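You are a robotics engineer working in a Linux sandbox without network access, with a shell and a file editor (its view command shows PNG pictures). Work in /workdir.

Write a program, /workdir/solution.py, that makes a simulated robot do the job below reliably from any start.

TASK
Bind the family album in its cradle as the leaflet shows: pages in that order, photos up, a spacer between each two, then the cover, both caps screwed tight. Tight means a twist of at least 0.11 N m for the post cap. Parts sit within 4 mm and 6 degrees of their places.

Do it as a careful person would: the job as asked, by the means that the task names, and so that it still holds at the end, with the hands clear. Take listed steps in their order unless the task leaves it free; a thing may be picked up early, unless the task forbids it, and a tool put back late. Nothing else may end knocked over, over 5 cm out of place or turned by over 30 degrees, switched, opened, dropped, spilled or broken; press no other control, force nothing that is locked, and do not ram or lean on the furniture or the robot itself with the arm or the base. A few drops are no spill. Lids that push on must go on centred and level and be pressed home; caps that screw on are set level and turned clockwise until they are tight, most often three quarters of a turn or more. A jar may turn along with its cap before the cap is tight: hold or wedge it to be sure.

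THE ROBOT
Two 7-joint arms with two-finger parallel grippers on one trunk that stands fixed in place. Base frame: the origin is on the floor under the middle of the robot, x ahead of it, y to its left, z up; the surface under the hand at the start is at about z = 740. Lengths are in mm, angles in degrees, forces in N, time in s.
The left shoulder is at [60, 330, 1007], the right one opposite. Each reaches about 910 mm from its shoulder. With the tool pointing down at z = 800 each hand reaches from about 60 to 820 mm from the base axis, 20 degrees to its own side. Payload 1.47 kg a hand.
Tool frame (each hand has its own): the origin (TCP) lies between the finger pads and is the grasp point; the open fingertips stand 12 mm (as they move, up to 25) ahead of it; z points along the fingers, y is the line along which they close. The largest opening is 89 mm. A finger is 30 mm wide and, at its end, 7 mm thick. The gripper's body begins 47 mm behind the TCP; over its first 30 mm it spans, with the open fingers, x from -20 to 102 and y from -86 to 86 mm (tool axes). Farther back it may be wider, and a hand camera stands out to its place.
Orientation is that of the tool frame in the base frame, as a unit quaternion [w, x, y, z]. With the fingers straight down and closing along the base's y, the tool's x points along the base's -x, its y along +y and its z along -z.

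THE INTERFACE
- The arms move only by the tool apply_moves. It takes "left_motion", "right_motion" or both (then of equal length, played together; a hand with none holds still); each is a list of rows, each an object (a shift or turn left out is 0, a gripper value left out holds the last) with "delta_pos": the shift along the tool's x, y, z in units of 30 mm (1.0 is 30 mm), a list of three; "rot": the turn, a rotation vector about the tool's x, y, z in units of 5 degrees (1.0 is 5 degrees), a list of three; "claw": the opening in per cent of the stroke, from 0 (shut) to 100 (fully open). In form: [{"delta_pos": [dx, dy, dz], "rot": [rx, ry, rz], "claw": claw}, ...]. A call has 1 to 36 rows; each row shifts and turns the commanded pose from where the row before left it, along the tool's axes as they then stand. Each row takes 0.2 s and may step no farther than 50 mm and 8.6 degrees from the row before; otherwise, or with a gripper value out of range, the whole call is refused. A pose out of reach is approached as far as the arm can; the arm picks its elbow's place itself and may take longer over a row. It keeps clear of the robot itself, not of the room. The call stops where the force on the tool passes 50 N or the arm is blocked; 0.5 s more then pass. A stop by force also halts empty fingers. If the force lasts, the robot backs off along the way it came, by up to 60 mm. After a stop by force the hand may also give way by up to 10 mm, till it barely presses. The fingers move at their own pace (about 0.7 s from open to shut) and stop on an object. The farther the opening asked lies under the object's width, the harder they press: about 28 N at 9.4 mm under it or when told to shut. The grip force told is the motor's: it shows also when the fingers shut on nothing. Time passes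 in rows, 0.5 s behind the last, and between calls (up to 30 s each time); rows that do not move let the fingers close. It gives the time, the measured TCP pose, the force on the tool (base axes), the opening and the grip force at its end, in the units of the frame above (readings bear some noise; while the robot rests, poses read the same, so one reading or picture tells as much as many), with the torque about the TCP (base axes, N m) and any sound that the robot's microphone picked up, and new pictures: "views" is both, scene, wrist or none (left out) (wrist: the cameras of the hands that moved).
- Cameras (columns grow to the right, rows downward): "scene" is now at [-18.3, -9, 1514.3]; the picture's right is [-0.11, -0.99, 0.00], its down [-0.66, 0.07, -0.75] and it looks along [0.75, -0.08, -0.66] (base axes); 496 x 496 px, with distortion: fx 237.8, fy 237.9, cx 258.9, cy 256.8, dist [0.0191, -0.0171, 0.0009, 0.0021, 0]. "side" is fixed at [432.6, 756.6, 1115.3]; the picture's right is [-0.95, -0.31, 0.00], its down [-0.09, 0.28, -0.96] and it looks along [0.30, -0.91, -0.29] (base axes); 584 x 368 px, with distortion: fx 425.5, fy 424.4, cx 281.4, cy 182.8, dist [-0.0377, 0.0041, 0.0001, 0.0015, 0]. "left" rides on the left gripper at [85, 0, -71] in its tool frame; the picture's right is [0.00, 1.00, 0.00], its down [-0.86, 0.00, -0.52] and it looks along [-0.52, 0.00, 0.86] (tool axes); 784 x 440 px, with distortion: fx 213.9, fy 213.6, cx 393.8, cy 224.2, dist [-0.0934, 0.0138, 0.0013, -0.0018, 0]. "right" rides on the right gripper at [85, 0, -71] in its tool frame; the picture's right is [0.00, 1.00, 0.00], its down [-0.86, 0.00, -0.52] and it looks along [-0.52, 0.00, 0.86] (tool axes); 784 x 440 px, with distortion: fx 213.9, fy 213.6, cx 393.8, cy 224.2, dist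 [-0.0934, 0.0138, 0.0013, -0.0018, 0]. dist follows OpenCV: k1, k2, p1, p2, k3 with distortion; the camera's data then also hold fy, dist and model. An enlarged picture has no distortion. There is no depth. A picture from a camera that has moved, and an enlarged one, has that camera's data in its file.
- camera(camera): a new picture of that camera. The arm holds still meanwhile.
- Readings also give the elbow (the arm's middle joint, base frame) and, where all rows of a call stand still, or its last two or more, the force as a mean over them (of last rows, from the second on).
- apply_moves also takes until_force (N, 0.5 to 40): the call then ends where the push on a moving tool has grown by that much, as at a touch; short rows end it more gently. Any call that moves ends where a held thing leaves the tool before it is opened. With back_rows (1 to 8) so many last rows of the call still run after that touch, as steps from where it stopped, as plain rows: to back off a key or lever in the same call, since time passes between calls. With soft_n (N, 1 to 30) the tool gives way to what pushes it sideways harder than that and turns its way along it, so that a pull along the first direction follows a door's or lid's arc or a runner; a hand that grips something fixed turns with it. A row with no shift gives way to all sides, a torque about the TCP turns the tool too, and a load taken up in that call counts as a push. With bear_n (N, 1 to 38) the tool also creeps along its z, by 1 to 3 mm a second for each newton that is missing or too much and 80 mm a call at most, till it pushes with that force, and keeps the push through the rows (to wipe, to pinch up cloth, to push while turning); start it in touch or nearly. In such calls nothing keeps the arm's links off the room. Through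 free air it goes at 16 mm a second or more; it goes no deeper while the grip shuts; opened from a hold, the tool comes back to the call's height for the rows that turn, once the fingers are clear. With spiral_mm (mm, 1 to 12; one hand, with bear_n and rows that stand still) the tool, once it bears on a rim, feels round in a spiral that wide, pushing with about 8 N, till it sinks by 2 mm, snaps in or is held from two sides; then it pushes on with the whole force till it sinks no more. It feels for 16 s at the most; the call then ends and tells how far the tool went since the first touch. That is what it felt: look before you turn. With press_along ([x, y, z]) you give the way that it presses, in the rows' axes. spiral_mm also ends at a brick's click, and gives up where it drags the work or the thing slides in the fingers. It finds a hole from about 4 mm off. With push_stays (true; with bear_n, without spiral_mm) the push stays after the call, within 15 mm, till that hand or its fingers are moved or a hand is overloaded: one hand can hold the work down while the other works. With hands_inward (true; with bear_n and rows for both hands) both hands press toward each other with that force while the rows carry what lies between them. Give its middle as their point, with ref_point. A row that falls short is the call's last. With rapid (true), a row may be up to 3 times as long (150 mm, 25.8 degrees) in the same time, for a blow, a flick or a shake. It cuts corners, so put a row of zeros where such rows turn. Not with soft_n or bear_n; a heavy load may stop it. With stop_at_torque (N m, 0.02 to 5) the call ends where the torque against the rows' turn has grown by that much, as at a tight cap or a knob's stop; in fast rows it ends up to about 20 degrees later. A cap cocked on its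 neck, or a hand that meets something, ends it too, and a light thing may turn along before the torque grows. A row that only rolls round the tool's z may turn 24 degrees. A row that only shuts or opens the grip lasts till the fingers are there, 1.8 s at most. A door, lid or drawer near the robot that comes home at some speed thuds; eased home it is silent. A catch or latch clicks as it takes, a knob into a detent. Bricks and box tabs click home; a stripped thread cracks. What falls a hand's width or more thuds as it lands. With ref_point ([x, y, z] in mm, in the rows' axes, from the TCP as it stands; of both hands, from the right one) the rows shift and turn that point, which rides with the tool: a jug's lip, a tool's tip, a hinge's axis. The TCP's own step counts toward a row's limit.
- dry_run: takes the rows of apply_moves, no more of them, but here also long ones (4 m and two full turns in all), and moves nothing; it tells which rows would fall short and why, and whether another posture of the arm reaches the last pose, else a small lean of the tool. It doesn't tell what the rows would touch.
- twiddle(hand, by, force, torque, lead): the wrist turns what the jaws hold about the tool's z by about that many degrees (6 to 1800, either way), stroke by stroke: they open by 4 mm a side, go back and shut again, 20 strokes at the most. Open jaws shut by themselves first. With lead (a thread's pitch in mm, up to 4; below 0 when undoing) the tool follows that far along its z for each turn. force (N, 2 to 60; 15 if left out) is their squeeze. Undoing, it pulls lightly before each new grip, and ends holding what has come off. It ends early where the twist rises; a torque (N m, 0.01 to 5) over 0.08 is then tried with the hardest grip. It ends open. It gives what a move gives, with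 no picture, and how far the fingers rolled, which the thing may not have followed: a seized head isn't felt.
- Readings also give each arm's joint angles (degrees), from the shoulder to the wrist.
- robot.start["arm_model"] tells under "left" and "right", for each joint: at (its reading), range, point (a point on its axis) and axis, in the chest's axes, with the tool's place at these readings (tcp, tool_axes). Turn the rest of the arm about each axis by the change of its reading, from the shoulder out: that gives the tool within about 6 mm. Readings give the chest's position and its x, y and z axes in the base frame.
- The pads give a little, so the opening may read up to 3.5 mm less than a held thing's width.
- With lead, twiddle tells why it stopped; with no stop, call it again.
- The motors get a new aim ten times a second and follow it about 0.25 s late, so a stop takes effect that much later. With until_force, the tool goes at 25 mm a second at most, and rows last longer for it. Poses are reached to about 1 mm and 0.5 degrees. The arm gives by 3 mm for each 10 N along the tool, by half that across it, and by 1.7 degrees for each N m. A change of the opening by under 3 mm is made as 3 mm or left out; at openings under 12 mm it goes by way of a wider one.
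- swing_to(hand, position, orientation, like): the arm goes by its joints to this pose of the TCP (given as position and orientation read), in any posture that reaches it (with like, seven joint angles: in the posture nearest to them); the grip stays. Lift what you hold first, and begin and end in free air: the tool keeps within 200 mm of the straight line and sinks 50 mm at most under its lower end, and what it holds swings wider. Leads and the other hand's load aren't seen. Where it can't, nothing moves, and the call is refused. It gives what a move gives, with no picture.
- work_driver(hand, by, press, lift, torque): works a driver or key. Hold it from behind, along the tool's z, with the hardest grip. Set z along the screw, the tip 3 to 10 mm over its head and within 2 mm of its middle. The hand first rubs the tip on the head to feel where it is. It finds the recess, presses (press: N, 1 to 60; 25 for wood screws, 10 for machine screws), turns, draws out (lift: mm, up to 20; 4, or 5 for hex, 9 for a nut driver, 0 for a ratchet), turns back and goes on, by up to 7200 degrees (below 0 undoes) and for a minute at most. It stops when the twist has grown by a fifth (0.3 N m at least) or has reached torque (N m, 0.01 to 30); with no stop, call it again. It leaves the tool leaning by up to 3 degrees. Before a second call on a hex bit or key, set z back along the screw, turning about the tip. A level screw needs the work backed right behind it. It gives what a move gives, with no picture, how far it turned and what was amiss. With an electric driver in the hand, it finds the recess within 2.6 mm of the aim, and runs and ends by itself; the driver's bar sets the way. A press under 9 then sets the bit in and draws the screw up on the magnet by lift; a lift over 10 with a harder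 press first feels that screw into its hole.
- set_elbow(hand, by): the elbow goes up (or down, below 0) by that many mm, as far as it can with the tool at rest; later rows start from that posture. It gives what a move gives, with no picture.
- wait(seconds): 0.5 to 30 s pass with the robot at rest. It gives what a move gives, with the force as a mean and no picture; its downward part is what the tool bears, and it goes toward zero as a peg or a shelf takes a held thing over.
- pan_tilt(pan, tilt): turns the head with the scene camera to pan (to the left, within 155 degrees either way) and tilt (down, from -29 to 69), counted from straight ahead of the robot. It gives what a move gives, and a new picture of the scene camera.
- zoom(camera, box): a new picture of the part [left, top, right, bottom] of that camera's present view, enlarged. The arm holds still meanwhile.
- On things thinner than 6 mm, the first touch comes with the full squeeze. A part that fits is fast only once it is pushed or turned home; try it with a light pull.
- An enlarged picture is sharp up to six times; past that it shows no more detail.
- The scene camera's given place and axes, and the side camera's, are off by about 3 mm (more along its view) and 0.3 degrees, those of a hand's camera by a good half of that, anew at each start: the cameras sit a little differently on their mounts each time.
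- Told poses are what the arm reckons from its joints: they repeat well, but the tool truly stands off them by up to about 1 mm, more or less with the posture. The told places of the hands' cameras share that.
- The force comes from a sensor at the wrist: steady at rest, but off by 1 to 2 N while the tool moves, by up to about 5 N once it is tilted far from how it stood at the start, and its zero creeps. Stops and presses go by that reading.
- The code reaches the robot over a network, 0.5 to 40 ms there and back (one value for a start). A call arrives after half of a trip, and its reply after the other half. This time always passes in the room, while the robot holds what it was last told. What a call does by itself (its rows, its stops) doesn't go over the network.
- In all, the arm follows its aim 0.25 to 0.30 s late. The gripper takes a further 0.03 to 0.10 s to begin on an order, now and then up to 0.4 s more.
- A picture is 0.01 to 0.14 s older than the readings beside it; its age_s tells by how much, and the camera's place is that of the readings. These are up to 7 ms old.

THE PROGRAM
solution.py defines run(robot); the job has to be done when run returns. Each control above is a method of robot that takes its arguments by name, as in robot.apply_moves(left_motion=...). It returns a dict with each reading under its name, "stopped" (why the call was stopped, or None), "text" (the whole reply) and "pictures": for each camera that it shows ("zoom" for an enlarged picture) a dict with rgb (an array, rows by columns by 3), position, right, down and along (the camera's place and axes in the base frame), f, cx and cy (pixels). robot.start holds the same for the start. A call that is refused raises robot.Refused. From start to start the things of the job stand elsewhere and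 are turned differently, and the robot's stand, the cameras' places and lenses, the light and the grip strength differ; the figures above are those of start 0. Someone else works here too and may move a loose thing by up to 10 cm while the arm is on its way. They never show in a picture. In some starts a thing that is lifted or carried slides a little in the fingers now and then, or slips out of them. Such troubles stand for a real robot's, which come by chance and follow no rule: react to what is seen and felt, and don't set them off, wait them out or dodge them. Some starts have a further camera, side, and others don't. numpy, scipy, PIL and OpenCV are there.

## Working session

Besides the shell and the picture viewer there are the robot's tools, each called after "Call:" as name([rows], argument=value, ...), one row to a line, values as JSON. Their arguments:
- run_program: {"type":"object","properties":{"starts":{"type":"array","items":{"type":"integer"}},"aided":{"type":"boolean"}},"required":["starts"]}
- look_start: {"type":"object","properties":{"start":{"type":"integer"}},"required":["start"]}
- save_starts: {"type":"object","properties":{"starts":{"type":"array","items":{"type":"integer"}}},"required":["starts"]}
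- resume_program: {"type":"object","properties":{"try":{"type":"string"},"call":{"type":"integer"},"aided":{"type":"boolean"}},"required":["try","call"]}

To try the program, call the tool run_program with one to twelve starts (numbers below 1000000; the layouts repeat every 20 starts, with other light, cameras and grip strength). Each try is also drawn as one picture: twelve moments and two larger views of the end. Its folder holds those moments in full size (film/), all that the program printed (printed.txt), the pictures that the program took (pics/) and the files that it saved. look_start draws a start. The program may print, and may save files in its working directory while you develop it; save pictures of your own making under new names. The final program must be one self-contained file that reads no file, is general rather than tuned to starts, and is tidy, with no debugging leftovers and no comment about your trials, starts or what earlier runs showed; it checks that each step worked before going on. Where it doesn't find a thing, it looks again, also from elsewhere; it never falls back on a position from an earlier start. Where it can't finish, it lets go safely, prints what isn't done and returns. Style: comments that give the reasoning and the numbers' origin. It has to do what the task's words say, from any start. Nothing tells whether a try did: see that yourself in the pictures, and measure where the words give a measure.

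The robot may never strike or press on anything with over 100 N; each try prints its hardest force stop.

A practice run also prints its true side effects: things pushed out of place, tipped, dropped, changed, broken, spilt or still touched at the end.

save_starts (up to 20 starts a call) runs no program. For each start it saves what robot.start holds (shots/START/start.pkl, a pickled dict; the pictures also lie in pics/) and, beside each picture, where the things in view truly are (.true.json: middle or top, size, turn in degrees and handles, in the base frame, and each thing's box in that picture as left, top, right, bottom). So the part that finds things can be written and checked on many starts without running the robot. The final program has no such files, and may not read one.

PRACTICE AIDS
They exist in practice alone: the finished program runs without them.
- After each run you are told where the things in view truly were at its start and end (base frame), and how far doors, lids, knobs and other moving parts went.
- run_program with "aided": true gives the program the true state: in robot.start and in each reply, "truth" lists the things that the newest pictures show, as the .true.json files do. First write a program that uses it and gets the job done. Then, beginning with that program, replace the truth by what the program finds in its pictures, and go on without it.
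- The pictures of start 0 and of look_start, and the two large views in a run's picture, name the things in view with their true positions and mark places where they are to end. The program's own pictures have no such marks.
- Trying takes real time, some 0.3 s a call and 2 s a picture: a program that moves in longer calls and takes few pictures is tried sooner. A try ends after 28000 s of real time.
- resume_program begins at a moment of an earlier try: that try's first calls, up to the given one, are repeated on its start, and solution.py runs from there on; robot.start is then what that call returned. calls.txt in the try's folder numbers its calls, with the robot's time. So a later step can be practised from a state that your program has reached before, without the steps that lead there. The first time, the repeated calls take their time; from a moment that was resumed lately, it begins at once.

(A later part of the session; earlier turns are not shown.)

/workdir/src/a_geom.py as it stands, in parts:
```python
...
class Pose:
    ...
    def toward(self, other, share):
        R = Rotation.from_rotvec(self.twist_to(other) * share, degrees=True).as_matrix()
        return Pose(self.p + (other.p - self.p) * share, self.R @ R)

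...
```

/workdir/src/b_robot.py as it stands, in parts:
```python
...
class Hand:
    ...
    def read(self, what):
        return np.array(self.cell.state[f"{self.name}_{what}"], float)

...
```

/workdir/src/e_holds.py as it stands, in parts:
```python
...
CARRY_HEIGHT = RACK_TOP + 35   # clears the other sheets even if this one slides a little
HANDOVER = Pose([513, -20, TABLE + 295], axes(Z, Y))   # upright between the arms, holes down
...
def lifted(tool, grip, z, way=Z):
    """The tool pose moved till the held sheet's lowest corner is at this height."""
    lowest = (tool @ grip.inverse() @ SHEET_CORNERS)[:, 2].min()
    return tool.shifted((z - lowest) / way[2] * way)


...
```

```bash
cd /workdir; cat src/g_small.py src/dev.py mk.sh lg.sh t9.py
```

```text
    # ------------------------------------------------------------ spacers and caps

    def support(self, point):
        """The height of what lies under a point: the album, the tray's floor or the table."""
        x, y, _ = self.spine.inverse() @ point
        if abs(x) < 70 and -168 < y < 20:
            return self.stack_top
        if self.tray is not None and np.abs((self.tray.inverse() @ point)[:2]).max() < 100:
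            return TRAY_FLOOR
        return TABLE

    def lookouts(self):
        """Where to look for a small part: the tray, then the table all round.  After
        trouble the album comes first, since nothing may be left lying on it."""
        album = self.spine.at_height(self.stack_top) @ [0, -50, 0]
        if self.again:
            yield album
        if self.tray is not None:
            yield self.tray.p
        for view in itertools.islice(self.overviews(), 2):
            score, tray = scan(view, TRAY, Pose([620, 200, RAIL_TOP]), 320, 5, spread(45, 3), WOOD)[0]
            DBG(score, tray)
            if score > 0.4:
                self.tray = tray
                yield tray.p
        for x, y in ((-130, 120), (-130, 330), (60, 420), (60, 140), (-130, -80)):
            yield np.array([album[0] + x, album[1] + y, TABLE])

    def find_part(self, finder):
        """Look down with the left hand, spot by spot, till the finder sees its part."""
        hand = self.left
        if self.again:
            self.view_album()
        self.park(self.right)
        for spot in self.lookouts():
            lookout = overhead(hand, spot, 260)
            if hand.aim.R[2, 2] > -0.6:
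                self.park(hand)
            hand.rise(lookout.p[2])
            hand.move(lookout, width=STROKE)
            view = self.cell.look("left", spot, 170)
            found = finder(view, spot)
            if found is not None:
                if self.support(found.p) == TRAY_FLOOR:
                    tray = locate(view, TRAY, self.tray, 100, 30, 4, (4, 4, 0, 0, 0, 3), WOOD, least=0.45)
                    self.tray = tray or self.tray
                return found
        raise Trouble("it cannot be found")

    def roomiest(self, grasps, width):
        """Of grasps in their order of liking, the first that keeps 3 mm off the tray."""
        if self.tray is None:
            return grasps[0]
        return max(grasps, key=lambda grasp: min(room_in_tray(self.tray, grasp, width), 3))

    def pick(self, part, grasp, width):
        """Take a small part with the left hand; tells how deep its fingers got."""
        hand = self.left
        hand.move(grasp.shifted(14 * Z), speed=80)
        if hand.move(grasp, until_force=4):
            hand.move(hand.aim.shifted(3 * Z), hand.aim.shifted(0.3 * Z))
        depth = part.p[2] - (hand.pose @ [[-15, 0, TIP], [15, 0, TIP]])[:, 2].min()
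        DBG(depth)
        if depth < 1.5:
            raise Trouble("the fingers met something beside it")
        hand.grip(0)
        self.check_hold(hand, width, "it")
        hand.load, hand.way_back = hand.pose.inverse() @ part, [hand.aim]
        hand.carry(hand.aim.shifted(25 * Z), speed=60)
        hand.rise(POST_TIP + 60)
        hand.carry(hand.aim)
        self.check_hold(hand, width, "it")
        return depth

    def see_spacer(self, view, spot):
        for score, pose in scan(view, STRIP, Pose(spot + SPACER * Z), 170, 2.5, spread(90, 2.5), GREY, count=3):
            pose, share = refine(view, STRIP, pose, (3, 3, 6, 0, 0, 3), 5, GREY)
            DBG(score, share, pose)
            if score > 0.5 and share > 0.75:
                return Pose(pose.p, turn(Z, (heading(pose.R[:, 0]) + 90) % 180 - 90))
        return None

    def take_spacer(self):
        hand = self.left
        strip = self.find_part(self.see_spacer)

        def grasp(lean, shift=0):
            """Deep between the tray's rails, or else down to whatever it lies on."""
            point = strip @ [shift, 0, 0]
            point[2] = max(point[2] - SPACER - 7.5, self.support(point) + 0.3)
            return pinch(point, heading(strip.R[:, 0]), lean)

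        lean = hand.least_lean(grasp, lambda lean: pinch(self.spine.p + 15 * Z, heading(self.spine.R[:, 0]), lean))
        hand.move(grasp(lean).shifted([-20, 0, 45]), width=36)
        view = self.cell.look("left", strip @ STRIP.rim, 20)
        strip = locate(view, HOLED_STRIP, strip, 12, 4, 1.5, (3, 3, 5, 0, 4, 3), GREY)
        if strip is None:
            raise Trouble("it has moved")
        on_rails = np.abs((strip @ PAIR)[:, 2] - RAIL_TOP - SPACER).max() < 2.5
        if on_rails:
            strip = upright(strip, RAIL_TOP + SPACER)
        grasps = [grasp(lean, shift) for shift in sorted(spread(24, 3), key=abs)]
        if self.pick(strip, self.roomiest(grasps, 36), SPACER_WIDTH) > 6:
            if on_rails and self.tray is not None:
                self.vacant = self.tray.inverse() @ strip
        elif self.vacant is not None:
            place = self.tray @ Pose([RAILS.mean(), self.vacant.p[1], SPACER]) @ hand.load.inverse()
            hand.way_back = [place, place.shifted(12 * Z), place.at_height(hand.aim.p[2])]
            raise Trouble("it is held by the very tips, and goes back on the rails for a deeper grip")

    def see_held_spacer(self, reach):
        hand = self.left
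        guess = hand.pose @ hand.load
        view = self.cell.look("left", guess @ STRIP.rim, 12)
        found = locate(view, HOLED_STRIP, guess, (reach, 2), 0, 1, (3, 1, 3, 0, 4, 1), GREY, guess.R, 0.35)
        if found is None:
            raise Trouble("it cannot be seen in the hand")
        hand.load = hand.pose.inverse() @ found

    def add_spacer(self):
        hand = self.left

        def place(z, x=0, y=0):
            return self.spine.at_height(z + SPACER) @ Pose([x, y, 0]) @ hand.load.inverse()

        if self.let_go:
            self.let_go = False   # if this second look fails too, it is taken up again
            hand.move(overhead(hand, self.spine.p, 200), width=STROKE)
        else:
            self.take_spacer()
            lookout = place(POST_TIP + 30, -60, 24)
            hand.carry(lookout)
            self.see_posts("left", 12)
            self.see_held_spacer(10)
            self.line_up(place, lambda: self.see_held_spacer(5))
            # The fingertips stand up to 8 mm below it.
            goal = place(self.stack_top + 9)
            touched = hand.move(goal, speed=15, until_force=3)
            DBG(touched, hand.pose.p - goal.p)
            if hand.pose.p[2] > place(POST_TIP - 2).p[2]:
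                raise Trouble("it does not go over the posts")
            self.check_hold(hand, SPACER_WIDTH, "it")
            hand.load, self.let_go = None, True
            hand.grip(SPACER_WIDTH + 5)
            hand.move(hand.aim.shifted(30 * Z), speed=80)
            hand.move(lookout.shifted(-14 * Y), width=60)
        self.check_stack(hand, STRIP, SPACER, GREY)

    def see_cap(self, view, spot):
        top = self.support(spot) + CAP_HEIGHT
        for score, pose in scan(view, CAP, Pose(spot).at_height(top), 170, 2.5, tint=BRASS, count=4):
            pose, share = refine(view, CAP, pose, (3, 3, 0, 0, 0, 0), 4, BRASS)
            ray = pose.p - view.pose.p
            # On the cover it would lie higher, and so nearer to the camera.
            point = next(point for z in (self.stack_top, TRAY_FLOOR, TABLE)
                         for point in [view.pose.p + ray * (z + CAP_HEIGHT - view.pose.p[2]) / ray[2]]
                         if self.support(point) >= z)
            DBG(score, share, point)
            bound = any(np.linalg.norm((self.spine @ PAIR[i] - point)[:2]) < 12 for i in self.capped)
            if score > 0.6 and share > 0.75 and not bound:
                return Pose(point)
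        return None

    def see_cap_face(self, guess, reach):
        view = self.cell.look("left", guess.p, reach + 16)
        cap = locate(view, CAP, guess, reach, 0, 1, (2, 2, 0, 0, 0, 0), BRASS)
        if cap is None:
            raise Trouble("it is not where it was")
        return refine(view, CAP_FACE, cap, (1, 1, 0, 0, 0, 0), 1, BRASS)[0]

    def turning_lean(self, post):
        facing = self.left.azimuth(post)
        return self.left.least_lean(*[lambda lean, way=way: pinch(post, facing + way, lean, 8) for way in (-45, 45)])

    def take_cap(self, post):
        """The cap sits 8 mm behind the fingers' middle, where the tray's rim leaves room."""
        hand = self.left
        cap = self.find_part(self.see_cap)
        along = hand.azimuth(cap.p) if self.support(cap.p) != TRAY_FLOOR else heading(self.tray.R[:, 0])

        def grasp(lean, way=0, ahead=8):
            return pinch(cap.p - (CAP_HEIGHT - 3) * Z, along + way, lean, ahead)

        def best():
            return self.roomiest([grasp(lean, way, ahead) for way in sorted(spread(90, 15), key=abs)
                                  for ahead in (8, 0, -8)], 34)

        lean = max(self.turning_lean(post), hand.least_lean(grasp))
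        hand.move(best().shifted(40 * Z - 10 * level(along)), width=34)
        cap = self.see_cap_face(cap, 14)
        grasp = best()
        if self.pick(Pose(cap.p, turn(Z, heading(grasp.R[:, 0]))), grasp, CAP_WIDTH) < 5:
            raise Trouble("the fingers met something beside it")

    def see_held_cap(self):
        """It can only slide down between the pads, which its bearing from the camera shows."""
        hand = self.left
        guess = hand.pose @ hand.load
        found = locate(self.cell.look("left", guess.p, 22), CAP_FACE, guess, (6, 1.5), 0, 0.7,
                       (0, 1, 2, 0, 0, 0), BRASS, guess.R[:, ::-1], 0.4)
        if found is None or (hand.pose.inverse() @ found.p)[2] > TIP - 1:
            raise Trouble("it has slid in the fingers")
        hand.load = hand.pose.inverse() @ found

    def set_cap(self, index):
        """The cap's bore takes the post from about 1 mm off and then sinks by 4 mm.
        Where it stays on the tip, feel for the bore all round."""
        hand = self.left
        facing = turn(Z, hand.azimuth(self.spine @ PAIR[index]))

        def place(z, off):
            post = Pose(self.spine @ PAIR[index] + off, facing)
            return post.at_height(z + CAP_HEIGHT) @ hand.load.inverse()

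        hand.carry(place(POST_TIP + 25, -50 * facing[:, 0]))
        self.see_posts("left", 8, PAIR[index:index + 1])
        self.see_held_cap()
        rings = [radius * facing @ level(way) for radius in (1.3, 2.4) for way in (180, 0, 120, 300, 60, 240)]
        hand.move(place(POST_TIP + 12, 0))
        for off in [0] + rings:
            hand.move(place(POST_TIP + 3, off), speed=60)
            hand.move(place(POST_TIP - 7, off), speed=10, until_force=2.5)
            self.see_held_cap()
            cap = hand.pose @ hand.load
            sunk = POST_TIP + CAP_HEIGHT - cap.p[2]
            DBG(off, sunk, cap.p - self.spine @ PAIR[index])
            if 2.3 < sunk < 6:
                hand.load, self.let_go = None, True
                return cap.p
            hand.move(hand.aim.shifted((sunk + 3) * Z), speed=60)
        raise Trouble("it does not go on its post")

    def add_cap(self, index):
        hand = self.left
        post = self.spine @ PAIR[index]
        if self.let_go:
            self.let_go = False   # unless it is still there, it has to be fetched again
            self.view_album()
            self.park(self.right)
            top = (self.spine @ Pose(PAIR[index])).at_height(SHOULDER + CAP_HEIGHT + 1.5)
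            hand.move(overhead(hand, top.p, 200), width=CAP_WIDTH + 8)
            axis, self.let_go = self.see_cap_face(top, 5).p, True
            hand.move(pinch(axis + 10 * Z, hand.azimuth(post), self.turning_lean(post), 8))
        else:
            self.take_cap(post)
            axis = self.set_cap(index)
        self.tighten(axis)
        self.capped.append(index)
        hand.move(hand.aim.shifted(40 * Z), speed=80)

    def tighten(self, axis):
        """Turn clockwise, stroke by stroke, till the twist passes 0.15 N m twice running."""
        hand = self.left
        facing, lean = hand.azimuth(axis), self.turning_lean(Pose(axis).at_height(POST_TIP).p)
        axis = Pose(axis).at_height(self.stack_top + 3.5).p

        def stroke(start, end):
            ways = np.linspace(start, end, int(abs(end - start) / 8) + 2)
            return [pinch(axis, facing + way, lean, 8) for way in ways]

        def way():
            return (heading(hand.aim.R[:, 0]) - facing + 180) % 360 - 180

        half = 60 if max(hand.stretch(pose) for pose in stroke(60, -60)) < EASY_STRETCH + 5 else 45
        stopped = False
        for count in range(30):   # the thread takes a good four turns
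            hand.grip(CAP_WIDTH + 8)
            hand.move(*stroke(way(), half), spin=43)
            hand.grip(0)
            self.check_hold(hand, CAP_WIDTH, "it")
            before, stopped = stopped, hand.move(*stroke(half, -half)[1:], spin=43, stop_at_torque=0.15)
            DBG(count, stopped, way(), hand.read("ft_force"))
            if before and stopped and way() > half - 20:
                # The pads slide at about 0.2 N m, so a last short pull cannot overdo it.
                hand.move(*stroke(way(), way() - 25)[1:], spin=43)
                hand.grip(CAP_WIDTH + 8)
                return
        raise Trouble("it does not get tight")


def run(robot):
    job = Job(robot)
    steps = [("reading the leaflet and finding the album", job.get_ready), ("page 1", job.add_sheet)]
    for page in (2, 3, 4):
        steps += [(f"spacer {page - 1}", job.add_spacer), (f"page {page}", job.add_sheet)]
    # The far cap comes first: the hand reaches over the near post to turn it.
    steps += [("the cover", job.add_sheet), ("squaring the album in its cradle", job.square_up),
              ("the far cap", lambda: job.add_cap(1)), ("the near cap", lambda: job.add_cap(0)),
              ("the last check of the album's place", job.square_up)]
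    while steps and job.attempt(*steps[0]):
        steps.pop(0)
    job.clear()
    print("Not done: " + "; ".join(name for name, _ in steps) if steps else "The album is bound.")

# ---- development hooks
import pickle as _pk, sys as _sys
np.set_printoptions(precision=2,suppress=True,linewidth=170)
_N=[0]; _look=Cell.look; _call=Cell.call
def _look2(self,camera,points,margin):
    v=_look(self,camera,points,margin); _N[0]+=1
    tag='%03d_%s'%(_N[0],globals().get('TAG') or _sys._getframe(1).f_code.co_name); globals()['TAG']=None
    cv2.imwrite(tag+'.jpg',v.rgb[:,:,::-1],[1,95])
    _pk.dump(dict(pic=self.state['pictures']['zoom'],points=np.array(points),pose=(v.pose.p,v.pose.R),camera=camera,state={k:x for k,x in self.state.items() if k not in('pictures','arm_model','text')}),open(tag+'.pkl','wb'))
    v.tag=tag
    return v
Cell.look=_look2
_LOG=open('log.txt','w'); _C=[0]
def _call2(self,control,**a):
    _C[0]+=1
    r=_call(self,control,**a)
    h=a.get('hand') or ('left' if 'left_motion' in a else 'right' if 'right_motion' in a else None)
    if h:
        s=self.state; f=_sys._getframe(1); names=[]
        while f and len(names)<3:
            if f.f_code.co_name not in('move','grip'): names.append('%s:%d'%(f.f_code.co_name,f.f_lineno))
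            f=f.f_back
        _LOG.write('%d t%.0f %s %s p%s q%s F%s T%s w%.1f g%.0f %s %s %s\n'%(_C[0],s['time'],h[0],names[0]+'<'+names[1],s[h+'_position'],[round(x) for x in s[h+'_joint angles']],s[h+'_ft_force'],s[h+'_ft_torque'],s[h+'_width'],s[h+'_grasp_force'],('like%s'%[round(x) for x in a['like']]) if 'like' in a else '',r['stopped'] or '',{k:v for k,v in r.items() if 'sound' in k or 'hear' in k} or '')); _LOG.flush()
    return r
Cell.call=_call2
def tag(t): globals()['TAG']=t
def DBG(*a):
    f=_sys._getframe(1)
    _LOG.write('   #%d %s: %s\n'%(_N[0],f.f_code.co_name,' '.join('%.2f'%x if isinstance(x,(float,np.floating)) else ('p%s r%s'%(x.p,Rotation.from_matrix(x.R).as_rotvec(degrees=True).round(1)) if isinstance(x,Pose) else str(x)) for x in a))); _LOG.flush()
cat src/a_geom.py src/b_robot.py src/c_see.py src/d_things.py src/e_holds.py src/f_job.py src/g_small.py src/dev.py $@ > solution.py; python -m pyflakes solution.py 2>/dev/null; python -c "import ast;ast.parse(open('solution.py').read())"
# lg.sh run from-pattern : compact log
awk -v p="$2" '$0~p{f=1} f' $1/log.txt | grep -v -e ' rise' -e ' swing' | sed 's/ q\[[^]]*\]//; s/<add_sheet:[0-9]*//; s/<run:[0-9]*//; s/(left hand): //; s/; the commanded.*//' | cut -c1-${3:-170}
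exec(open('off.py').read()); exec(open('src/e_holds.py').read())
class Rb: start=pickle.load(open('shots/0/start.pkl','rb'))
cell=Cell(Rb); hand=cell.right
for s in range(20):
    T=rack_truth(s); o=[]
    for n in ('green','pink','blue','cover'):
        grip,hold,free,out=plan_draw(hand,T[n])
        near = Pose([470, -230, out.p[2]], out.R)
        path = [near.toward(HANDOVER @ grip, share) for share in np.linspace(0, 1, 11)]
        path = [lifted(pose, grip, CARRY_HEIGHT) for pose in path[:5]] + path[5:]
        lo=[(p@grip.inverse()@SHEET_CORNERS)[:,2].min() for p in path]
        o.append('%d/%d/%d z%d lo%d'%(hand.stretch(hold),hand.stretch(out),max(map(hand.stretch,path)),out.p[2],min(lo)))
    print(s,o)
```

```bash
cd /workdir; python - <<'E'
import re
p='src/f_job.py'; s=open(p).read()
old='''        path = [near.toward(HANDOVER @ grip, share) for share in np.linspace(0, 1, 11)]
        path = [lifted(pose, grip, CARRY_HEIGHT) for pose in path[:5]] + path[5:]
'''
new='''        path = [lifted(near.toward(HANDOVER @ grip, share), grip, CARRY_HEIGHT - 20 * share ** 2)
                for share in np.linspace(0, 1, 11)]
'''
assert old in s
open(p,'w').write(s.replace(old,new))
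p='t9.py'; s=open(p).read()
s=s.replace('''        path = [near.toward(HANDOVER @ grip, share) for share in np.linspace(0, 1, 11)]
        path = [lifted(pose, grip, CARRY_HEIGHT) for pose in path[:5]] + path[5:]
''',new)
open(p,'w').write(s)
E
python t9.py; sh mk.sh
```

```text
0 ['500/615/582 z1146 lo945', '539/617/582 z1142 lo945', '602/608/538 z1086 lo945', '621/616/489 z1083 lo944']
1 ['365/509/582 z1146 lo945', '401/536/582 z1146 lo945', '478/597/582 z1146 lo945', '506/615/582 z1146 lo945']
2 ['312/471/582 z1146 lo945', '346/495/582 z1146 lo945', '419/550/582 z1146 lo945', '445/565/582 z1146 lo945']
3 ['387/525/582 z1146 lo945', '420/550/582 z1146 lo945', '490/606/582 z1146 lo945', '515/609/582 z1146 lo945']
4 ['475/594/582 z1146 lo945', '503/613/582 z1146 lo945', '594/616/582 z1035 lo945', '604/603/582 z1035 lo945']
5 ['419/550/582 z1146 lo945', '457/580/582 z1146 lo945', '524/617/603 z1167 lo945', '562/600/640 z1133 lo945']
6 ['494/610/582 z1146 lo945', '533/620/582 z1142 lo945', '601/607/582 z1035 lo945', '619/619/538 z1031 lo945']
7 ['481/600/582 z1146 lo945', '510/618/582 z1146 lo945', '601/608/582 z1035 lo945', '607/610/538 z1031 lo945']
8 ['457/579/582 z1146 lo945', '492/608/582 z1146 lo945', '556/618/595 z1167 lo945', '593/584/624 z1133 lo945']
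9 ['327/482/582 z1146 lo945', '362/507/582 z1146 lo945', '437/564/582 z1146 lo945', '464/580/582 z1146 lo945']
10 ['372/514/582 z1146 lo945', '410/543/582 z1146 lo945', '486/603/582 z1146 lo945', '513/618/582 z1146 lo945']
11 ['385/523/582 z1146 lo945', '420/550/582 z1146 lo945', '493/609/582 z1146 lo945', '519/616/582 z1146 lo945']
12 ['389/526/582 z1146 lo945', '420/550/582 z1146 lo945', '488/604/582 z1146 lo945', '512/620/582 z1146 lo945']
13 ['499/614/582 z1146 lo945', '538/620/582 z1142 lo945', '601/608/538 z1086 lo945', '619/614/489 z1083 lo945']
14 ['422/552/582 z1146 lo945', '460/582/582 z1146 lo945', '538/618/582 z1142 lo945', '565/586/582 z1090 lo945']
15 ['360/506/582 z1146 lo945', '397/533/582 z1146 lo945', '474/594/582 z1146 lo945', '501/611/582 z1146 lo945']
16 ['363/507/582 z1146 lo945', '396/532/582 z1146 lo945', '467/587/582 z1146 lo945', '492/604/582 z1146 lo945']
17 ['456/579/582 z1146 lo945', '494/610/582 z1146 lo945', '573/607/630 z1133 lo945', '600/600/643 z1085 lo945']
18 ['388/526/582 z1146 lo945', '425/555/582 z1146 lo945', '502/617/582 z1146 lo945', '529/607/582 z1142 lo945']
19 ['434/561/582 z1146 lo945', '471/591/582 z1146 lo945', '537/620/600 z1167 lo945', '575/598/634 z1133 lo945']
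```

```bash
cd /workdir; sed -i 's/Pose(\[470, -230, out.p\[2\]\]/Pose([440, -230, out.p[2]]/' t9.py src/f_job.py; python t9.py | awk '{print $1,$2,$5,$8,$11}' | tr -d "'[" | head -20; sh mk.sh
```

```text
0 500/615/582 539/617/582 602/608/538 621/616/489
1 365/509/582 401/536/582 478/597/582 506/615/582
2 312/471/582 346/495/582 419/550/582 445/565/582
3 387/525/582 420/550/582 490/606/582 515/609/582
4 475/594/582 503/613/582 594/616/582 604/603/582
5 419/550/582 457/580/582 524/617/595 562/600/632
6 494/610/582 533/620/582 601/607/582 619/619/538
7 481/600/582 510/618/582 601/608/582 607/610/538
8 457/579/582 492/608/582 556/618/590 593/584/618
9 327/482/582 362/507/582 437/564/582 464/580/582
10 372/514/582 410/543/582 486/603/582 513/618/582
11 385/523/582 420/550/582 493/609/582 519/616/582
12 389/526/582 420/550/582 488/604/582 512/620/582
13 499/614/582 538/620/582 601/608/538 619/614/489
14 422/552/582 460/582/582 538/618/582 565/586/582
15 360/506/582 397/533/582 474/594/582 501/611/582
16 363/507/582 396/532/582 467/587/582 492/604/582
17 456/579/582 494/610/582 573/607/623 600/600/638
18 388/526/582 425/555/582 502/617/582 529/607/582
19 434/561/582 471/591/582 537/620/593 575/598/627
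```

Call:
run_program(starts=[1,3,5,7,8,0], aided=true)

```text
start 1: the program ran to its end; ended at 493 s after 334 calls; force stops 0; side effects: none; picture: runs/029_start1/film.png
truly, at the start (base frame, mm): album page middle [492.0, -317.0, 840.0], turned -5.0 degrees; spacer strip middle [559.0, 284.0, 756.0], turned -94.0 degrees; album page middle [576.0, -324.0, 840.0], turned -5.0 degrees; spacer strip middle [555.0, 229.0, 756.0], turned -94.0 degrees; album page middle [451.0, -313.0, 840.0], turned -5.0 degrees; spacer strip middle [551.0, 174.0, 756.0], turned -94.0 degrees; album page middle [536.0, -321.0, 840.0], turned -5.0 degrees; album cover middle [612.0, -327.0, 840.0], turned 174.0 degrees; post cap middle [468.0, 271.0, 750.0], turned 86.0 degrees; post cap middle [463.0, 201.0, 750.0], turned 86.0 degrees; page rack middle [529.0, -320.0, 758.0], turned -95.0 degrees; album back middle [560.0, -30.0, 800.0], turned -90.0 degrees; binding cradle middle [560.0, -30.0, 765.0], turned -90.0 degrees; binding tray middle [533.0, 231.0, 747.0], turned -94.0 degrees; checked napkin middle [709.0, -633.0, 760.0], its own corners [[637.0, -584.0, 741.0], [678.0, -693.0, 741.0], [677.0, -669.0, 778.0], [765.0, -512.0, 743.0]], 22% lying open
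truly, at the end (base frame, mm): album page middle [560.0, -37.0, 791.0], turned -89.0 degrees; spacer strip middle [559.0, 42.0, 797.0], turned -89.0 degrees; album page middle [560.0, -37.0, 796.0], turned -89.0 degrees; spacer strip middle [560.0, 42.0, 802.0], turned -89.0 degrees; album page middle [560.0, -38.0, 801.0], turned -89.0 degrees; spacer strip middle [560.0, 41.0, 792.0], turned -89.0 degrees; album page middle [560.0, -38.0, 804.0], turned -89.0 degrees; album cover middle [561.0, -37.0, 807.0], turned -89.0 degrees; post cap middle [468.0, 271.0, 750.0], turned 86.0 degrees; post cap middle [463.0, 201.0, 750.0], turned 86.0 degrees; page rack middle [529.0, -320.0, 758.0], turned -95.0 degrees
squaring the album in its cradle: the cradle cannot be seen
squaring the album in its cradle: the cradle cannot be seen
squaring the album in its cradle: the cradle cannot be seen
squaring the album in its cradle: the cradle cannot be seen
squaring the album in its cradle: the cradle cannot be seen
squaring the album in its cradle: the cradle cannot be seen
squaring the album in its cradle: the cradle cannot be seen
squaring the album in its cradle: the cradle cannot be seen
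Not done: squaring the album in its cradle; the far cap; the near cap; the last check of the album's place

start 3: the program ran to its end; ended at 183 s after 115 calls; force stops 0; side effects: none; picture: runs/029_start3/film.png
truly, at the start (base frame, mm): album page middle [493.0, -163.0, 840.0], turned -10.0 degrees; spacer strip middle [572.0, 435.0, 756.0], turned -90.0 degrees; album page middle [576.0, -178.0, 840.0], turned -10.0 degrees; spacer strip middle [572.0, 380.0, 756.0], turned -90.0 degrees; album page middle [452.0, -156.0, 840.0], turned -10.0 degrees; spacer strip middle [572.0, 325.0, 756.0], turned -90.0 degrees; album page middle [536.0, -171.0, 840.0], turned -10.0 degrees; album cover middle [611.0, -184.0, 840.0], turned 169.0 degrees; post cap middle [482.0, 415.0, 750.0], turned 90.0 degrees; post cap middle [482.0, 345.0, 750.0], turned 90.0 degrees; album back middle [560.0, 120.0, 800.0], turned -90.0 degrees; page rack middle [529.0, -170.0, 758.0], turned -100.0 degrees; binding cradle middle [560.0, 120.0, 765.0], turned -90.0 degrees; binding tray middle [550.0, 380.0, 747.0], turned -90.0 degrees
truly, at the end (base frame, mm): album page middle [559.0, 104.0, 790.0], turned -90.0 degrees; spacer strip middle [572.0, 435.0, 756.0], turned -90.0 degrees; album page middle [576.0, -178.0, 840.0], turned -10.0 degrees; spacer strip middle [572.0, 380.0, 756.0], turned -90.0 degrees; album page middle [452.0, -156.0, 840.0], turned -10.0 degrees; spacer strip middle [572.0, 325.0, 756.0], turned -90.0 degrees; album page middle [536.0, -171.0, 840.0], turned -10.0 degrees; album cover middle [611.0, -184.0, 840.0], turned -6.0 degrees; post cap middle [482.0, 415.0, 750.0], turned 90.0 degrees; post cap middle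 [482.0, 345.0, 750.0], turned 90.0 degrees; binding tray middle [550.0, 380.0, 747.0], turned -90.0 degrees
page 1: it does not lie on the posts
the left hand did not get to [ 384.   90. 1060.]: 20 mm and 0 degrees short
page 1: it does not lie on the posts
page 1: it does not lie on the posts
page 1: it does not lie on the posts
page 1: it does not lie on the posts
page 1: it does not lie on the posts
page 1: it does not lie on the posts
page 1: it does not lie on the posts
Not done: page 1; spacer 1; page 2; spacer 2; page 3; spacer 3; page 4; the cover; squaring the album in its cradle; the far cap; the near cap; the last check of the album's place

start 5: the program ran to its end; ended at 754 s after 467 calls; force stops 0; side effects: none; picture: runs/029_start5/film.png
truly, at the start (base frame, mm): album page middle [546.0, -373.0, 840.0], turned 1.0 degrees; spacer strip middle [602.0, 233.0, 756.0], turned -93.0 degrees; album page middle [630.0, -371.0, 840.0], turned 1.0 degrees; spacer strip middle [599.0, 178.0, 756.0], turned -93.0 degrees; album page middle [504.0, -374.0, 840.0], turned 1.0 degrees; spacer strip middle [597.0, 123.0, 756.0], turned -93.0 degrees; album page middle [589.0, -372.0, 840.0], turned 1.0 degrees; album cover middle [665.0, -370.0, 840.0], turned -179.0 degrees; post cap middle [498.0, 205.0, 750.0], turned 91.0 degrees; post cap middle [505.0, 135.0, 750.0], turned -169.0 degrees; page rack middle [582.0, -372.0, 758.0], turned -89.0 degrees; album back middle [610.0, -80.0, 800.0], turned -90.0 degrees; binding cradle middle [610.0, -80.0, 765.0], turned -90.0 degrees; binding tray middle [577.0, 179.0, 747.0], turned -93.0 degrees
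truly, at the end (base frame, mm): album page middle [609.0, -79.0, 790.0], turned -90.0 degrees; spacer strip middle [610.0, 1.0, 801.0], turned -90.0 degrees; album page middle [609.0, -79.0, 795.0], turned -90.0 degrees; spacer strip middle [610.0, -1.0, 796.0], turned -90.0 degrees; album page middle [609.0, -77.0, 800.0], turned -90.0 degrees; spacer strip middle [610.0, 1.0, 791.0], turned -90.0 degrees; album page middle [609.0, -77.0, 804.0], turned -90.0 degrees; album cover middle [609.0, -77.0, 806.0], turned -90.0 degrees; post cap middle [649.0, 0.0, 813.0], turned 15.0 degrees; post cap middle [569.0, 0.0, 813.0], turned 107.0 degrees; page rack middle [582.0, -372.0, 758.0], turned -89.0 degrees
The album is bound.

start 7: the program ran to its end; ended at 807 s after 493 calls; force stops 0; side effects: none; picture: runs/029_start7/film.png
truly, at the start (base frame, mm): album page middle [605.0, -192.0, 840.0], turned 7.0 degrees; spacer strip middle [678.0, 436.0, 756.0], turned -101.0 degrees; album page middle [689.0, -183.0, 840.0], turned 7.0 degrees; spacer strip middle [668.0, 382.0, 756.0], turned -101.0 degrees; album page middle [563.0, -197.0, 840.0], turned 7.0 degrees; spacer strip middle [658.0, 328.0, 756.0], turned -101.0 degrees; album page middle [648.0, -187.0, 840.0], turned 7.0 degrees; album cover middle [724.0, -178.0, 840.0], turned -174.0 degrees; post cap middle [587.0, 441.0, 750.0], turned 64.0 degrees; post cap middle [564.0, 379.0, 750.0], turned -120.0 degrees; album back middle [660.0, 120.0, 800.0], turned -90.0 degrees; binding cradle middle [660.0, 120.0, 765.0], turned -90.0 degrees; page rack middle [641.0, -188.0, 758.0], turned -83.0 degrees; binding tray middle [646.0, 386.0, 747.0], turned -101.0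 degrees
truly, at the end (base frame, mm): album page middle [659.0, 121.0, 790.0], turned -90.0 degrees; spacer strip middle [660.0, 200.0, 796.0], turned -90.0 degrees; album page middle [659.0, 121.0, 795.0], turned -90.0 degrees; spacer strip middle [660.0, 200.0, 801.0], turned -90.0 degrees; album page middle [659.0, 122.0, 800.0], turned -90.0 degrees; spacer strip middle [660.0, 199.0, 791.0], turned -90.0 degrees; album page middle [659.0, 122.0, 804.0], turned -90.0 degrees; album cover middle [659.0, 122.0, 806.0], turned -90.0 degrees; post cap middle [619.0, 199.0, 813.0], turned 34.0 degrees; post cap middle [699.0, 199.0, 813.0], turned -150.0 degrees
truly, parts that move: brown carton back bottom flap turns from 90 (shut) to 0 (open) degrees: 0 at the start, 0 to 0 on the way, 0 at the end; brown carton left bottom flap turns from 90 (shut) to 0 (open) degrees: 0 at the start, 0 to 0 on the way, 0 at the end
page 4: the right hand did not get to [ 650. -210.  978.]: stopped in row 5 (right hand): the held thing left the tool; the commanded pose is now the measured one
the far cap: it is not where it was
The album is bound.

start 8: the program ran to its end; ended at 509 s after 336 calls; force stops 0; side effects: none; picture: runs/029_start8/film.png
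truly, at the start (base frame, mm): album page middle [579.0, -292.0, 840.0], turned 25.0 degrees; spacer strip middle [710.0, 329.0, 756.0], turned -99.0 degrees; album page middle [656.0, -257.0, 840.0], turned 25.0 degrees; spacer strip middle [701.0, 275.0, 756.0], turned -99.0 degrees; album page middle [541.0, -310.0, 840.0], turned 25.0 degrees; spacer strip middle [692.0, 220.0, 756.0], turned -99.0 degrees; album page middle [619.0, -274.0, 840.0], turned 25.0 degrees; album cover middle [688.0, -242.0, 840.0], turned -156.0 degrees; post cap middle [618.0, 323.0, 750.0], turned 81.0 degrees; post cap middle [607.0, 254.0, 750.0], turned 81.0 degrees; album back middle [660.0, 20.0, 800.0], turned -90.0 degrees; binding cradle middle [660.0, 20.0, 765.0], turned -90.0 degrees; binding tray middle [679.0, 278.0, 747.0], turned -99.0 degrees; page rack middle [612.0, -277.0, 758.0], turned -65.0 degrees
truly, at the end (base frame, mm): album page middle [660.0, 11.0, 790.0], turned -89.0 degrees; spacer strip middle [659.0, 88.0, 801.0], turned -89.0 degrees; album page middle [660.0, 11.0, 795.0], turned -89.0 degrees; spacer strip middle [659.0, 89.0, 791.0], turned -89.0 degrees; album page middle [660.0, 10.0, 800.0], turned -89.0 degrees; spacer strip middle [660.0, 89.0, 796.0], turned -89.0 degrees; album page middle [660.0, 10.0, 803.0], turned -89.0 degrees; album cover middle [660.0, 10.0, 806.0], turned -89.0 degrees; post cap middle [618.0, 323.0, 750.0], turned 81.0 degrees; post cap middle [607.0, 254.0, 750.0], turned 81.0 degrees
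squaring the album in its cradle: the cradle cannot be seen
squaring the album in its cradle: the cradle cannot be seen
squaring the album in its cradle: the cradle cannot be seen
squaring the album in its cradle: the cradle cannot be seen
squaring the album in its cradle: the cradle cannot be seen
squaring the album in its cradle: the cradle cannot be seen
squaring the album in its cradle: the cradle cannot be seen
squaring the album in its cradle: the cradle cannot be seen
Not done: squaring the album in its cradle; the far cap; the near cap; the last check of the album's place

start 0: the program ran to its end; ended at 839 s after 512 calls; force stops 0; side effects: none; picture: runs/029_start0/film.png
truly, at the start (base frame, mm): album page middle [642.0, -303.0, 840.0], turned -7.0 degrees; spacer strip middle [722.0, 285.0, 756.0], turned -90.0 degrees; album page middle [725.0, -312.0, 840.0], turned -7.0 degrees; spacer strip middle [722.0, 230.0, 756.0], turned -90.0 degrees; album page middle [600.0, -298.0, 840.0], turned -7.0 degrees; spacer strip middle [722.0, 175.0, 756.0], turned -90.0 degrees; album page middle [685.0, -307.0, 840.0], turned -7.0 degrees; album cover middle [761.0, -316.0, 840.0], turned 173.0 degrees; post cap middle [621.0, 265.0, 750.0], turned 124.0 degrees; post cap middle [632.0, 195.0, 750.0], turned 90.0 degrees; page rack middle [678.0, -307.0, 758.0], turned -97.0 degrees; album back middle [710.0, -30.0, 800.0], turned -90.0 degrees; binding cradle middle [710.0, -30.0, 765.0], turned -90.0 degrees; binding tray middle [700.0, 230.0, 747.0], turned -90.0 degrees
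truly, at the end (base frame, mm): album page middle [710.0, -30.0, 790.0], turned -91.0 degrees; spacer strip middle [712.0, 48.0, 801.0], turned -91.0 degrees; album page middle [710.0, -30.0, 795.0], turned -91.0 degrees; spacer strip middle [711.0, 48.0, 791.0], turned -91.0 degrees; album page middle [710.0, -30.0, 800.0], turned -91.0 degrees; spacer strip middle [712.0, 48.0, 796.0], turned -91.0 degrees; album page middle [710.0, -30.0, 804.0], turned -91.0 degrees; album cover middle [711.0, -30.0, 806.0], turned -91.0 degrees; post cap middle [671.0, 49.0, 813.0], turned 58.0 degrees; post cap middle [751.0, 48.0, 813.0], turned 30.0 degrees
the cover: the left hand did not get to [ 384.  -20. 1062.]: 36 mm and 1 degrees short
the cover: it is not where it was seen
The album is bound.
```

```bash
cd /workdir; echo S1; grep -n -A8 'square_up' runs/029_start1/log.txt | grep '#' | head -12; grep '#' runs/029_start1/log.txt | grep -e check_stack -e lay_sheet; echo S3; sh lg.sh runs/029_start3 'draw_sheet' 200 | head -70
```

```text
S1
310-   #62 locate: see_album 0.83 1.00 p[560.85 -36.87 808.  ] r[  0.    0.  -88.3] moved p[-0.88 -0.78  0.  ] r[ 0.   0.  -0.1]
311:   #62 locate: square_up 0.49 1.00 p[560.59  48.64 790.  ] r[0.  0.  0.1] moved p[ 2.28 -1.53  0.  ] r[ 0.   0.  -1.6]
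312-   #62 attempt: TROUBLE squaring the album in its cradle the cradle cannot be seen
319-   #63 locate: see_album 0.84 1.00 p[560.65 -36.92 808.  ] r[  0.    0.  -88.2] moved p[ 0.05 -0.21  0.  ] r[0.  0.  0.1]
320:   #63 locate: square_up 0.49 1.00 p[560.39  48.56 790.  ] r[0.  0.  0.2] moved p[ 2.45 -1.56  0.  ] r[ 0.   0.  -1.6]
321-   #63 attempt: TROUBLE squaring the album in its cradle the cradle cannot be seen
328-   #64 locate: see_album 0.83 1.00 p[560.99 -37.29 808.  ] r[  0.    0.  -88.1] moved p[0.38 0.33 0.  ] r[0.  0.  0.1]
329:   #64 locate: square_up 0.48 1.00 p[560.72  48.42 790.  ] r[0.  0.  0.1] moved p[ 2.57 -1.33  0.  ] r[ 0.   0.  -1.8]
330-   #64 attempt: TROUBLE squaring the album in its cradle the cradle cannot be seen
337-   #65 locate: see_album 0.81 1.00 p[561.16 -37.13 808.  ] r[  0.    0.  -88.2] moved p[-0.15  0.18  0.  ] r[ 0.  0. -0.]
338:   #65 locate: square_up 0.49 1.00 p[560.51  40.16 790.  ] r[0.  0.  0.1] moved p[ 1.84 -9.72  0.  ] r[ 0.   0.  -1.7]
339-   #65 attempt: TROUBLE squaring the album in its cradle the cradle cannot be seen
   #16 lay_sheet: [-0.01 -0.04  0.04]
   #17 locate: check_stack 0.74 1.00 p[558.82  41.31 791.87] r[-0.   0.4  1.3] moved p[-1.33 -6.23  1.87] r[-0.   0.4  1.1]
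   #24 locate: check_stack 0.77 1.00 p[559.91  42.85 794.22] r[ 0.   0.4 -0. ] moved p[ 0.64 -0.21  1.22] r[ 0.   0.4 -0.8]
   #29 lay_sheet: [0.14 0.04 0.06]
   #30 locate: check_stack 0.81 0.95 p[559.04  40.52 796.76] r[-0.   0.3  1.4] moved p[-0.75 -1.42  1.76] r[0.  0.3 0.2]
   #37 locate: check_stack 0.74 1.00 p[558.44  42.49 799.55] r[ 0.  -0.8  1. ] moved p[-0.53  0.61  1.55] r[ 0.  -0.8  0.3]
   #42 lay_sheet: [ 0.    0.02 -0.02]
   #43 locate: check_stack 0.78 0.98 p[558.86  39.95 801.06] r[-0.   1.   1.3] moved p[-0.4  -1.2   1.06] r[ 0.  1. -0.]
   #49 locate: check_stack 0.72 1.00 p[559.58  42.28 803.83] r[ 0.  -0.3  1. ] moved p[0.21 0.56 0.83] r[-0.  -0.3  0.2]
   #54 lay_sheet: [0.08 0.01 0.03]
   #55 locate: check_stack 0.69 0.98 p[558.94  39.69 806.02] r[-0.   0.8  1.2] moved p[-0.93 -0.93  1.02] r[ 0.   0.8 -0.2]
   #60 lay_sheet: [ 0.   -0.03  0.01]
   #61 locate: check_stack 0.80 1.00 p[559.18  40.24 808.57] r[-0.   1.3  1.8] moved p[0.07 0.2  0.57] r[-0.   1.3  0.7]
S3
34 t55 r draw_sheet:939 p[456.9, -177.7, 1008.8] F[0.3, 0.2, 0.0] T[-0.01, 0.04, -0.01] w17.6 g0   
   #12 draw_sheet: 0.67 0.97 [ 503.24 -164.15  929.71] 5.48 [0.03 0.19 0.13 0.23 0.16]
36 t57 r draw_sheet:953 p[501.9, -189.2, 965.8] F[0.2, 0.3, -0.1] T[-0.03, 0.03, -0.01] w17.6 g0   
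37 t59 r draw_sheet:954 p[497.9, -188.6, 932.7] F[0.2, 0.1, 0.4] T[0.0, 0.03, 0.0] w17.6 g0   
38 t60 r draw_sheet:956 p[489.4, -187.2, 932.4] F[0.3, 0.0, -0.2] T[0.02, 0.05, 0.0] w7.6 g0   
39 t61 r draw_sheet:957 p[489.4, -187.2, 932.4] F[0.1, 0.0, -0.2] T[0.02, 0.08, 0.0] w2.0 g24   
40 t63 r carry:249<draw_sheet:964 p[490.5, -187.9, 978.0] F[0.2, -0.2, -0.6] T[0.03, 0.03, -0.01] w2.0 g24   
41 t65 r carry:249<draw_sheet:965 p[496.5, -188.4, 1146.4] F[0.8, 0.1, -0.5] T[-0.02, 0.12, -0.01] w2.0 g24   
42 t68 r carry:249<draw_sheet:966 p[488.4, -20.5, 1127.5] F[-0.1, 0.2, -0.5] T[-0.02, 0.0, -0.01] w2.0 g24   
   #13 locate: pass_sheet 0.77 0.94 p[ 511.93  -19.77 1034.8 ] r[-69.3 -68.9 -69.2] moved p[-0.79 -1.84  0.36] r[-0.  -0.   0.5]
45 t74 l pass_sheet:982 p[384.6, -20.9, 1060.1] F[-2.0, -1.8, 0.6] T[-0.06, 0.16, 0.26] w29.6 g0   
46 t75 l pass_sheet:983 p[458.1, -20.9, 1074.9] F[-2.1, -1.8, 0.7] T[-0.06, 0.17, 0.26] w29.6 g0   
47 t76 l pass_sheet:984 p[458.3, -20.4, 1075.1] F[-1.7, -1.6, 0.9] T[-0.11, 0.16, 0.34] w2.0 g24   
48 t78 r pass_sheet:989 p[487.8, -20.2, 1126.9] F[0.1, 0.1, 0.0] T[0.0, 0.02, -0.01] w30.0 g0   
49 t80 r pass_sheet:990 p[447.9, -188.7, 1137.0] F[0.1, 0.2, 0.0] T[-0.02, 0.01, 0.0] w30.0 g0   
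50 t83 l lay_sheet:1029 p[507.8, 44.3, 1010.1] F[-1.7, -2.0, 0.9] T[0.0, 0.17, 0.34] w2.0 g24   
51 t84 l lay_sheet:1030 p[507.1, 44.0, 860.4] F[-1.3, -2.0, 0.5] T[-0.02, 0.11, 0.33] w2.0 g24   
52 t87 r lay_sheet:1032 p[536.5, 169.2, 921.5] F[0.2, -0.1, 0.6] T[-0.01, 0.04, 0.01] w88.8 g0   
   #14 find_posts: 0.76 0.97 p[561.03 197.77 815.66] r[ 0.   0.  -0.2]
54 t88 l lay_sheet:1034 p[507.3, 81.7, 850.9] F[-1.0, -1.7, 0.0] T[-0.03, 0.02, 0.28] w2.0 g24   
   #15 locate: see_holes 0.89 0.96 p[562.82 199.35 834.19] r[-9.2 -0.1 -0.5] moved p[1.62 0.82 1.8 ] r[ 0.   0.  -0.5]
   #15 see_holes: 1.00 p[1.61 0.8  2.03] r[ 0.  -0.  -0.5]
56 t90 l line_up:1017<lay_sheet:1036 p[506.0, 80.0, 837.7] F[-1.4, -2.0, 0.7] T[-0.01, 0.13, 0.34] w2.0 g24   
   #16 locate: see_holes 0.88 0.96 p[560.4  197.92 820.7 ] r[-9.2  0.1  0. ] moved p[-0.14 -0.13 -0.32] r[0.  0.  0.1]
   #16 see_holes: 1.00 p[-0.17 -0.08 -0.27] r[ 0.  -0.   0.1]
   #16 line_up: 0.66
58 t92 l lay_sheet:1038 p[506.0, 79.8, 815.3] F[-1.6, -2.0, 0.7] T[-0.01, 0.13, 0.34] w2.0 g25   
   #16 lay_sheet: [0. 0. 0.]
59 t93 l lay_sheet:1044 p[506.2, 80.5, 816.0] F[-1.0, -2.2, 0.0] T[0.0, 0.06, 0.35] w4.8 g0   
60 t94 l lay_sheet:1047 p[505.6, 3.6, 820.8] F[-1.4, -2.1, 0.3] T[0.0, 0.09, 0.36] w4.8 g0   
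61 t97 l lay_sheet:1048 p[437.8, 78.2, 938.9] F[-1.4, -1.6, 0.4] T[0.01, 0.06, 0.27] w4.8 g0   
   #17 locate: check_stack 0.32 0.48 p[560.56 190.25 790.53] r[-0.  -0.  -0.5] moved p[-0.44 -7.52  0.53] r[-0.  -0.  -0.3]
   #17 attempt: TROUBLE page 1 it does not lie on the posts
63 t99 l clear:747<attempt:733 p[437.7, 79.0, 938.7] F[-1.2, -1.6, 0.4] T[0.01, 0.07, 0.27] w12.8 g0   
64 t100 l clear:748<attempt:733 p[384.3, 89.6, 937.3] F[-0.9, -2.2, 0.9] T[0.02, 0.13, 0.34] w12.8 g0   
66 t103 r clear:747<attempt:733 p[536.3, 167.1, 920.4] F[0.3, -0.1, -0.3] T[0.02, 0.03, 0.01] w88.8 g0   
67 t104 r clear:748<attempt:733 p[516.0, 146.6, 967.1] F[0.5, 0.2, -0.3] T[-0.02, 0.05, 0.01] w88.8 g0   
70 t112 r add_sheet:914<attempt:728 p[536.0, 172.7, 936.0] F[0.0, -0.1, 0.4] T[-0.02, 0.02, 0.0] w88.8 g0   
   #18 locate: check_stack 0.32 0.52 p[560.34 190.24 790.3 ] r[-0.  -0.3 -0.4] moved p[-0.66 -7.53  0.3 ] r[-0.  -0.3 -0.2]
   #18 attempt: TROUBLE page 1 it does not lie on the posts
72 t113 l clear:747<attempt:733 p[383.3, 89.8, 1039.5] F[-1.4, -2.2, 0.7] T[0.01, 0.11, 0.37] w20.8 g0   
73 t114 l clear:748<attempt:733 p[330.3, 101.3, 1038.2] F[-0.9, -2.1, 0.7] T[0.01, 0.1, 0.33] w20.8 g0   
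76 t118 r clear:747<attempt:733 p[535.6, 171.8, 935.8] F[0.5, -0.1, -0.1] T[0.01, 0.07, 0.02] w88.8 g0   
77 t120 r clear:748<attempt:733 p[516.1, 150.4, 982.8] F[0.4, -0.3, -0.2] T[0.04, 0.06, 0.03] w88.8 g0   
80 t127 r add_sheet:914<attempt:728 p[535.8, 172.1, 950.7] F[0.1, 0.3, -0.5] T[-0.02, -0.01, -0.01] w88.8 g0   
   #19 locate: check_stack 0.32 0.52 p[560.6  190.28 790.82] r[ 0.   0.  -0.4] moved p[-0.4  -7.49  0.82] r[ 0.   0.  -0.3]
   #19 attempt: TROUBLE page 1 it does not lie on the posts
82 t128 r clear:747<attempt:733 p[535.9, 171.4, 950.6] F[0.4, -0.1, -0.1] T[0.01, 0.07, 0.01] w88.8 g0   
83 t129 r clear:748<attempt:733 p[515.8, 150.6, 997.6] F[0.3, -0.3, 0.2] T[0.02, 0.05, 0.02] w88.8 g0   
86 t137 r add_sheet:914<attempt:728 p[536.4, 170.3, 965.8] F[-0.1, -0.2, -0.3] T[0.03, -0.03, -0.01] w88.8 g0   
   #20 locate: check_stack 0.32 0.50 p[560.49 190.36 790.36] r[ 0.   0.1 -0.5] moved p[-0.52 -7.41  0.36] r[ 0.   0.1 -0.3]
   #20 attempt: TROUBLE page 1 it does not lie on the posts
88 t138 r clear:747<attempt:733 p[536.1, 171.4, 965.8] F[0.2, -0.3, 0.1] T[0.04, 0.03, 0.01] w88.8 g0   
89 t140 r clear:748<attempt:733 p[516.5, 151.1, 1012.9] F[0.1, -0.4, 0.0] T[0.05, 0.01, 0.02] w88.8 g0   
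92 t148 r add_sheet:914<attempt:728 p[536.5, 170.4, 980.7] F[0.6, 0.0, -0.3] T[0.01, 0.06, 0.02] w88.8 g0   
   #21 locate: check_stack 0.32 0.45 p[560.54 190.3  790.44] r[-0.  -0.1 -0.5] moved p[-0.46 -7.47  0.44] r[-0.  -0.1 -0.3]
   #21 attempt: TROUBLE page 1 it does not lie on the posts
94 t149 r clear:747<attempt:733 p[536.6, 171.3, 980.6] F[0.2, 0.2, -0.1] T[-0.02, 0.03, -0.01] w88.8 g0   
95 t151 r clear:748<attempt:733 p[516.1, 150.6, 1028.3] F[0.2, -0.1, 0.3] T[0.0, 0.05, -0.01] w88.8 g0   
98 t158 r add_sheet:914<attempt:728 p[536.0, 172.2, 995.2] F[0.3, 0.0, -0.3] T[0.02, 0.02, 0.0] w88.8 g0   
   #22 locate: check_stack 0.32 0.45 p[560.51 190.43 790.84] r[-0.  -0.1 -0.4] moved p[-0.5  -7.34  0.84] r[-0.  -0.1 -0.2]
   #22 attempt: TROUBLE page 1 it does not lie on the posts
100 t160 r clear:747<attempt:733 p[535.9, 171.1, 996.9] F[0.0, -0.2, -0.3] T[0.05, -0.02, 0.0] w88.8 g0   
101 t161 r clear:748<attempt:733 p[515.9, 151.0, 1042.7] F[0.5, -0.3, -0.3] T[0.05, 0.05, 0.03] w88.8 g0   
104 t168 r add_sheet:914<attempt:728 p[536.0, 171.9, 1011.5] F[0.1, 0.1, -0.2] T[0.01, -0.02, 0.0] w88.8 g0   
   #23 locate: check_stack 0.33 0.43 p[560.45 190.4  790.16] r[ 0.   0.2 -0.4] moved p[-0.55 -7.37  0.16] r[ 0.   0.2 -0.2]
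   #23 attempt: TROUBLE page 1 it does not lie on the posts
106 t169 r clear:747<attempt:733 p[536.0, 171.8, 1010.7] F[0.4, 0.0, 0.1] T[0.0, 0.06, 0.01] w88.8 g0   
107 t170 r clear:748<attempt:733 p[516.7, 150.3, 1058.0] F[0.5, -0.1, -0.5] T[0.03, 0.05, 0.02] w88.8 g0   
110 t178 r add_sheet:914<attempt:728 p[536.8, 170.5, 1026.5] F[-0.1, 0.0, -0.2] T[0.0, -0.01, -0.01] w88.8 g0   
```

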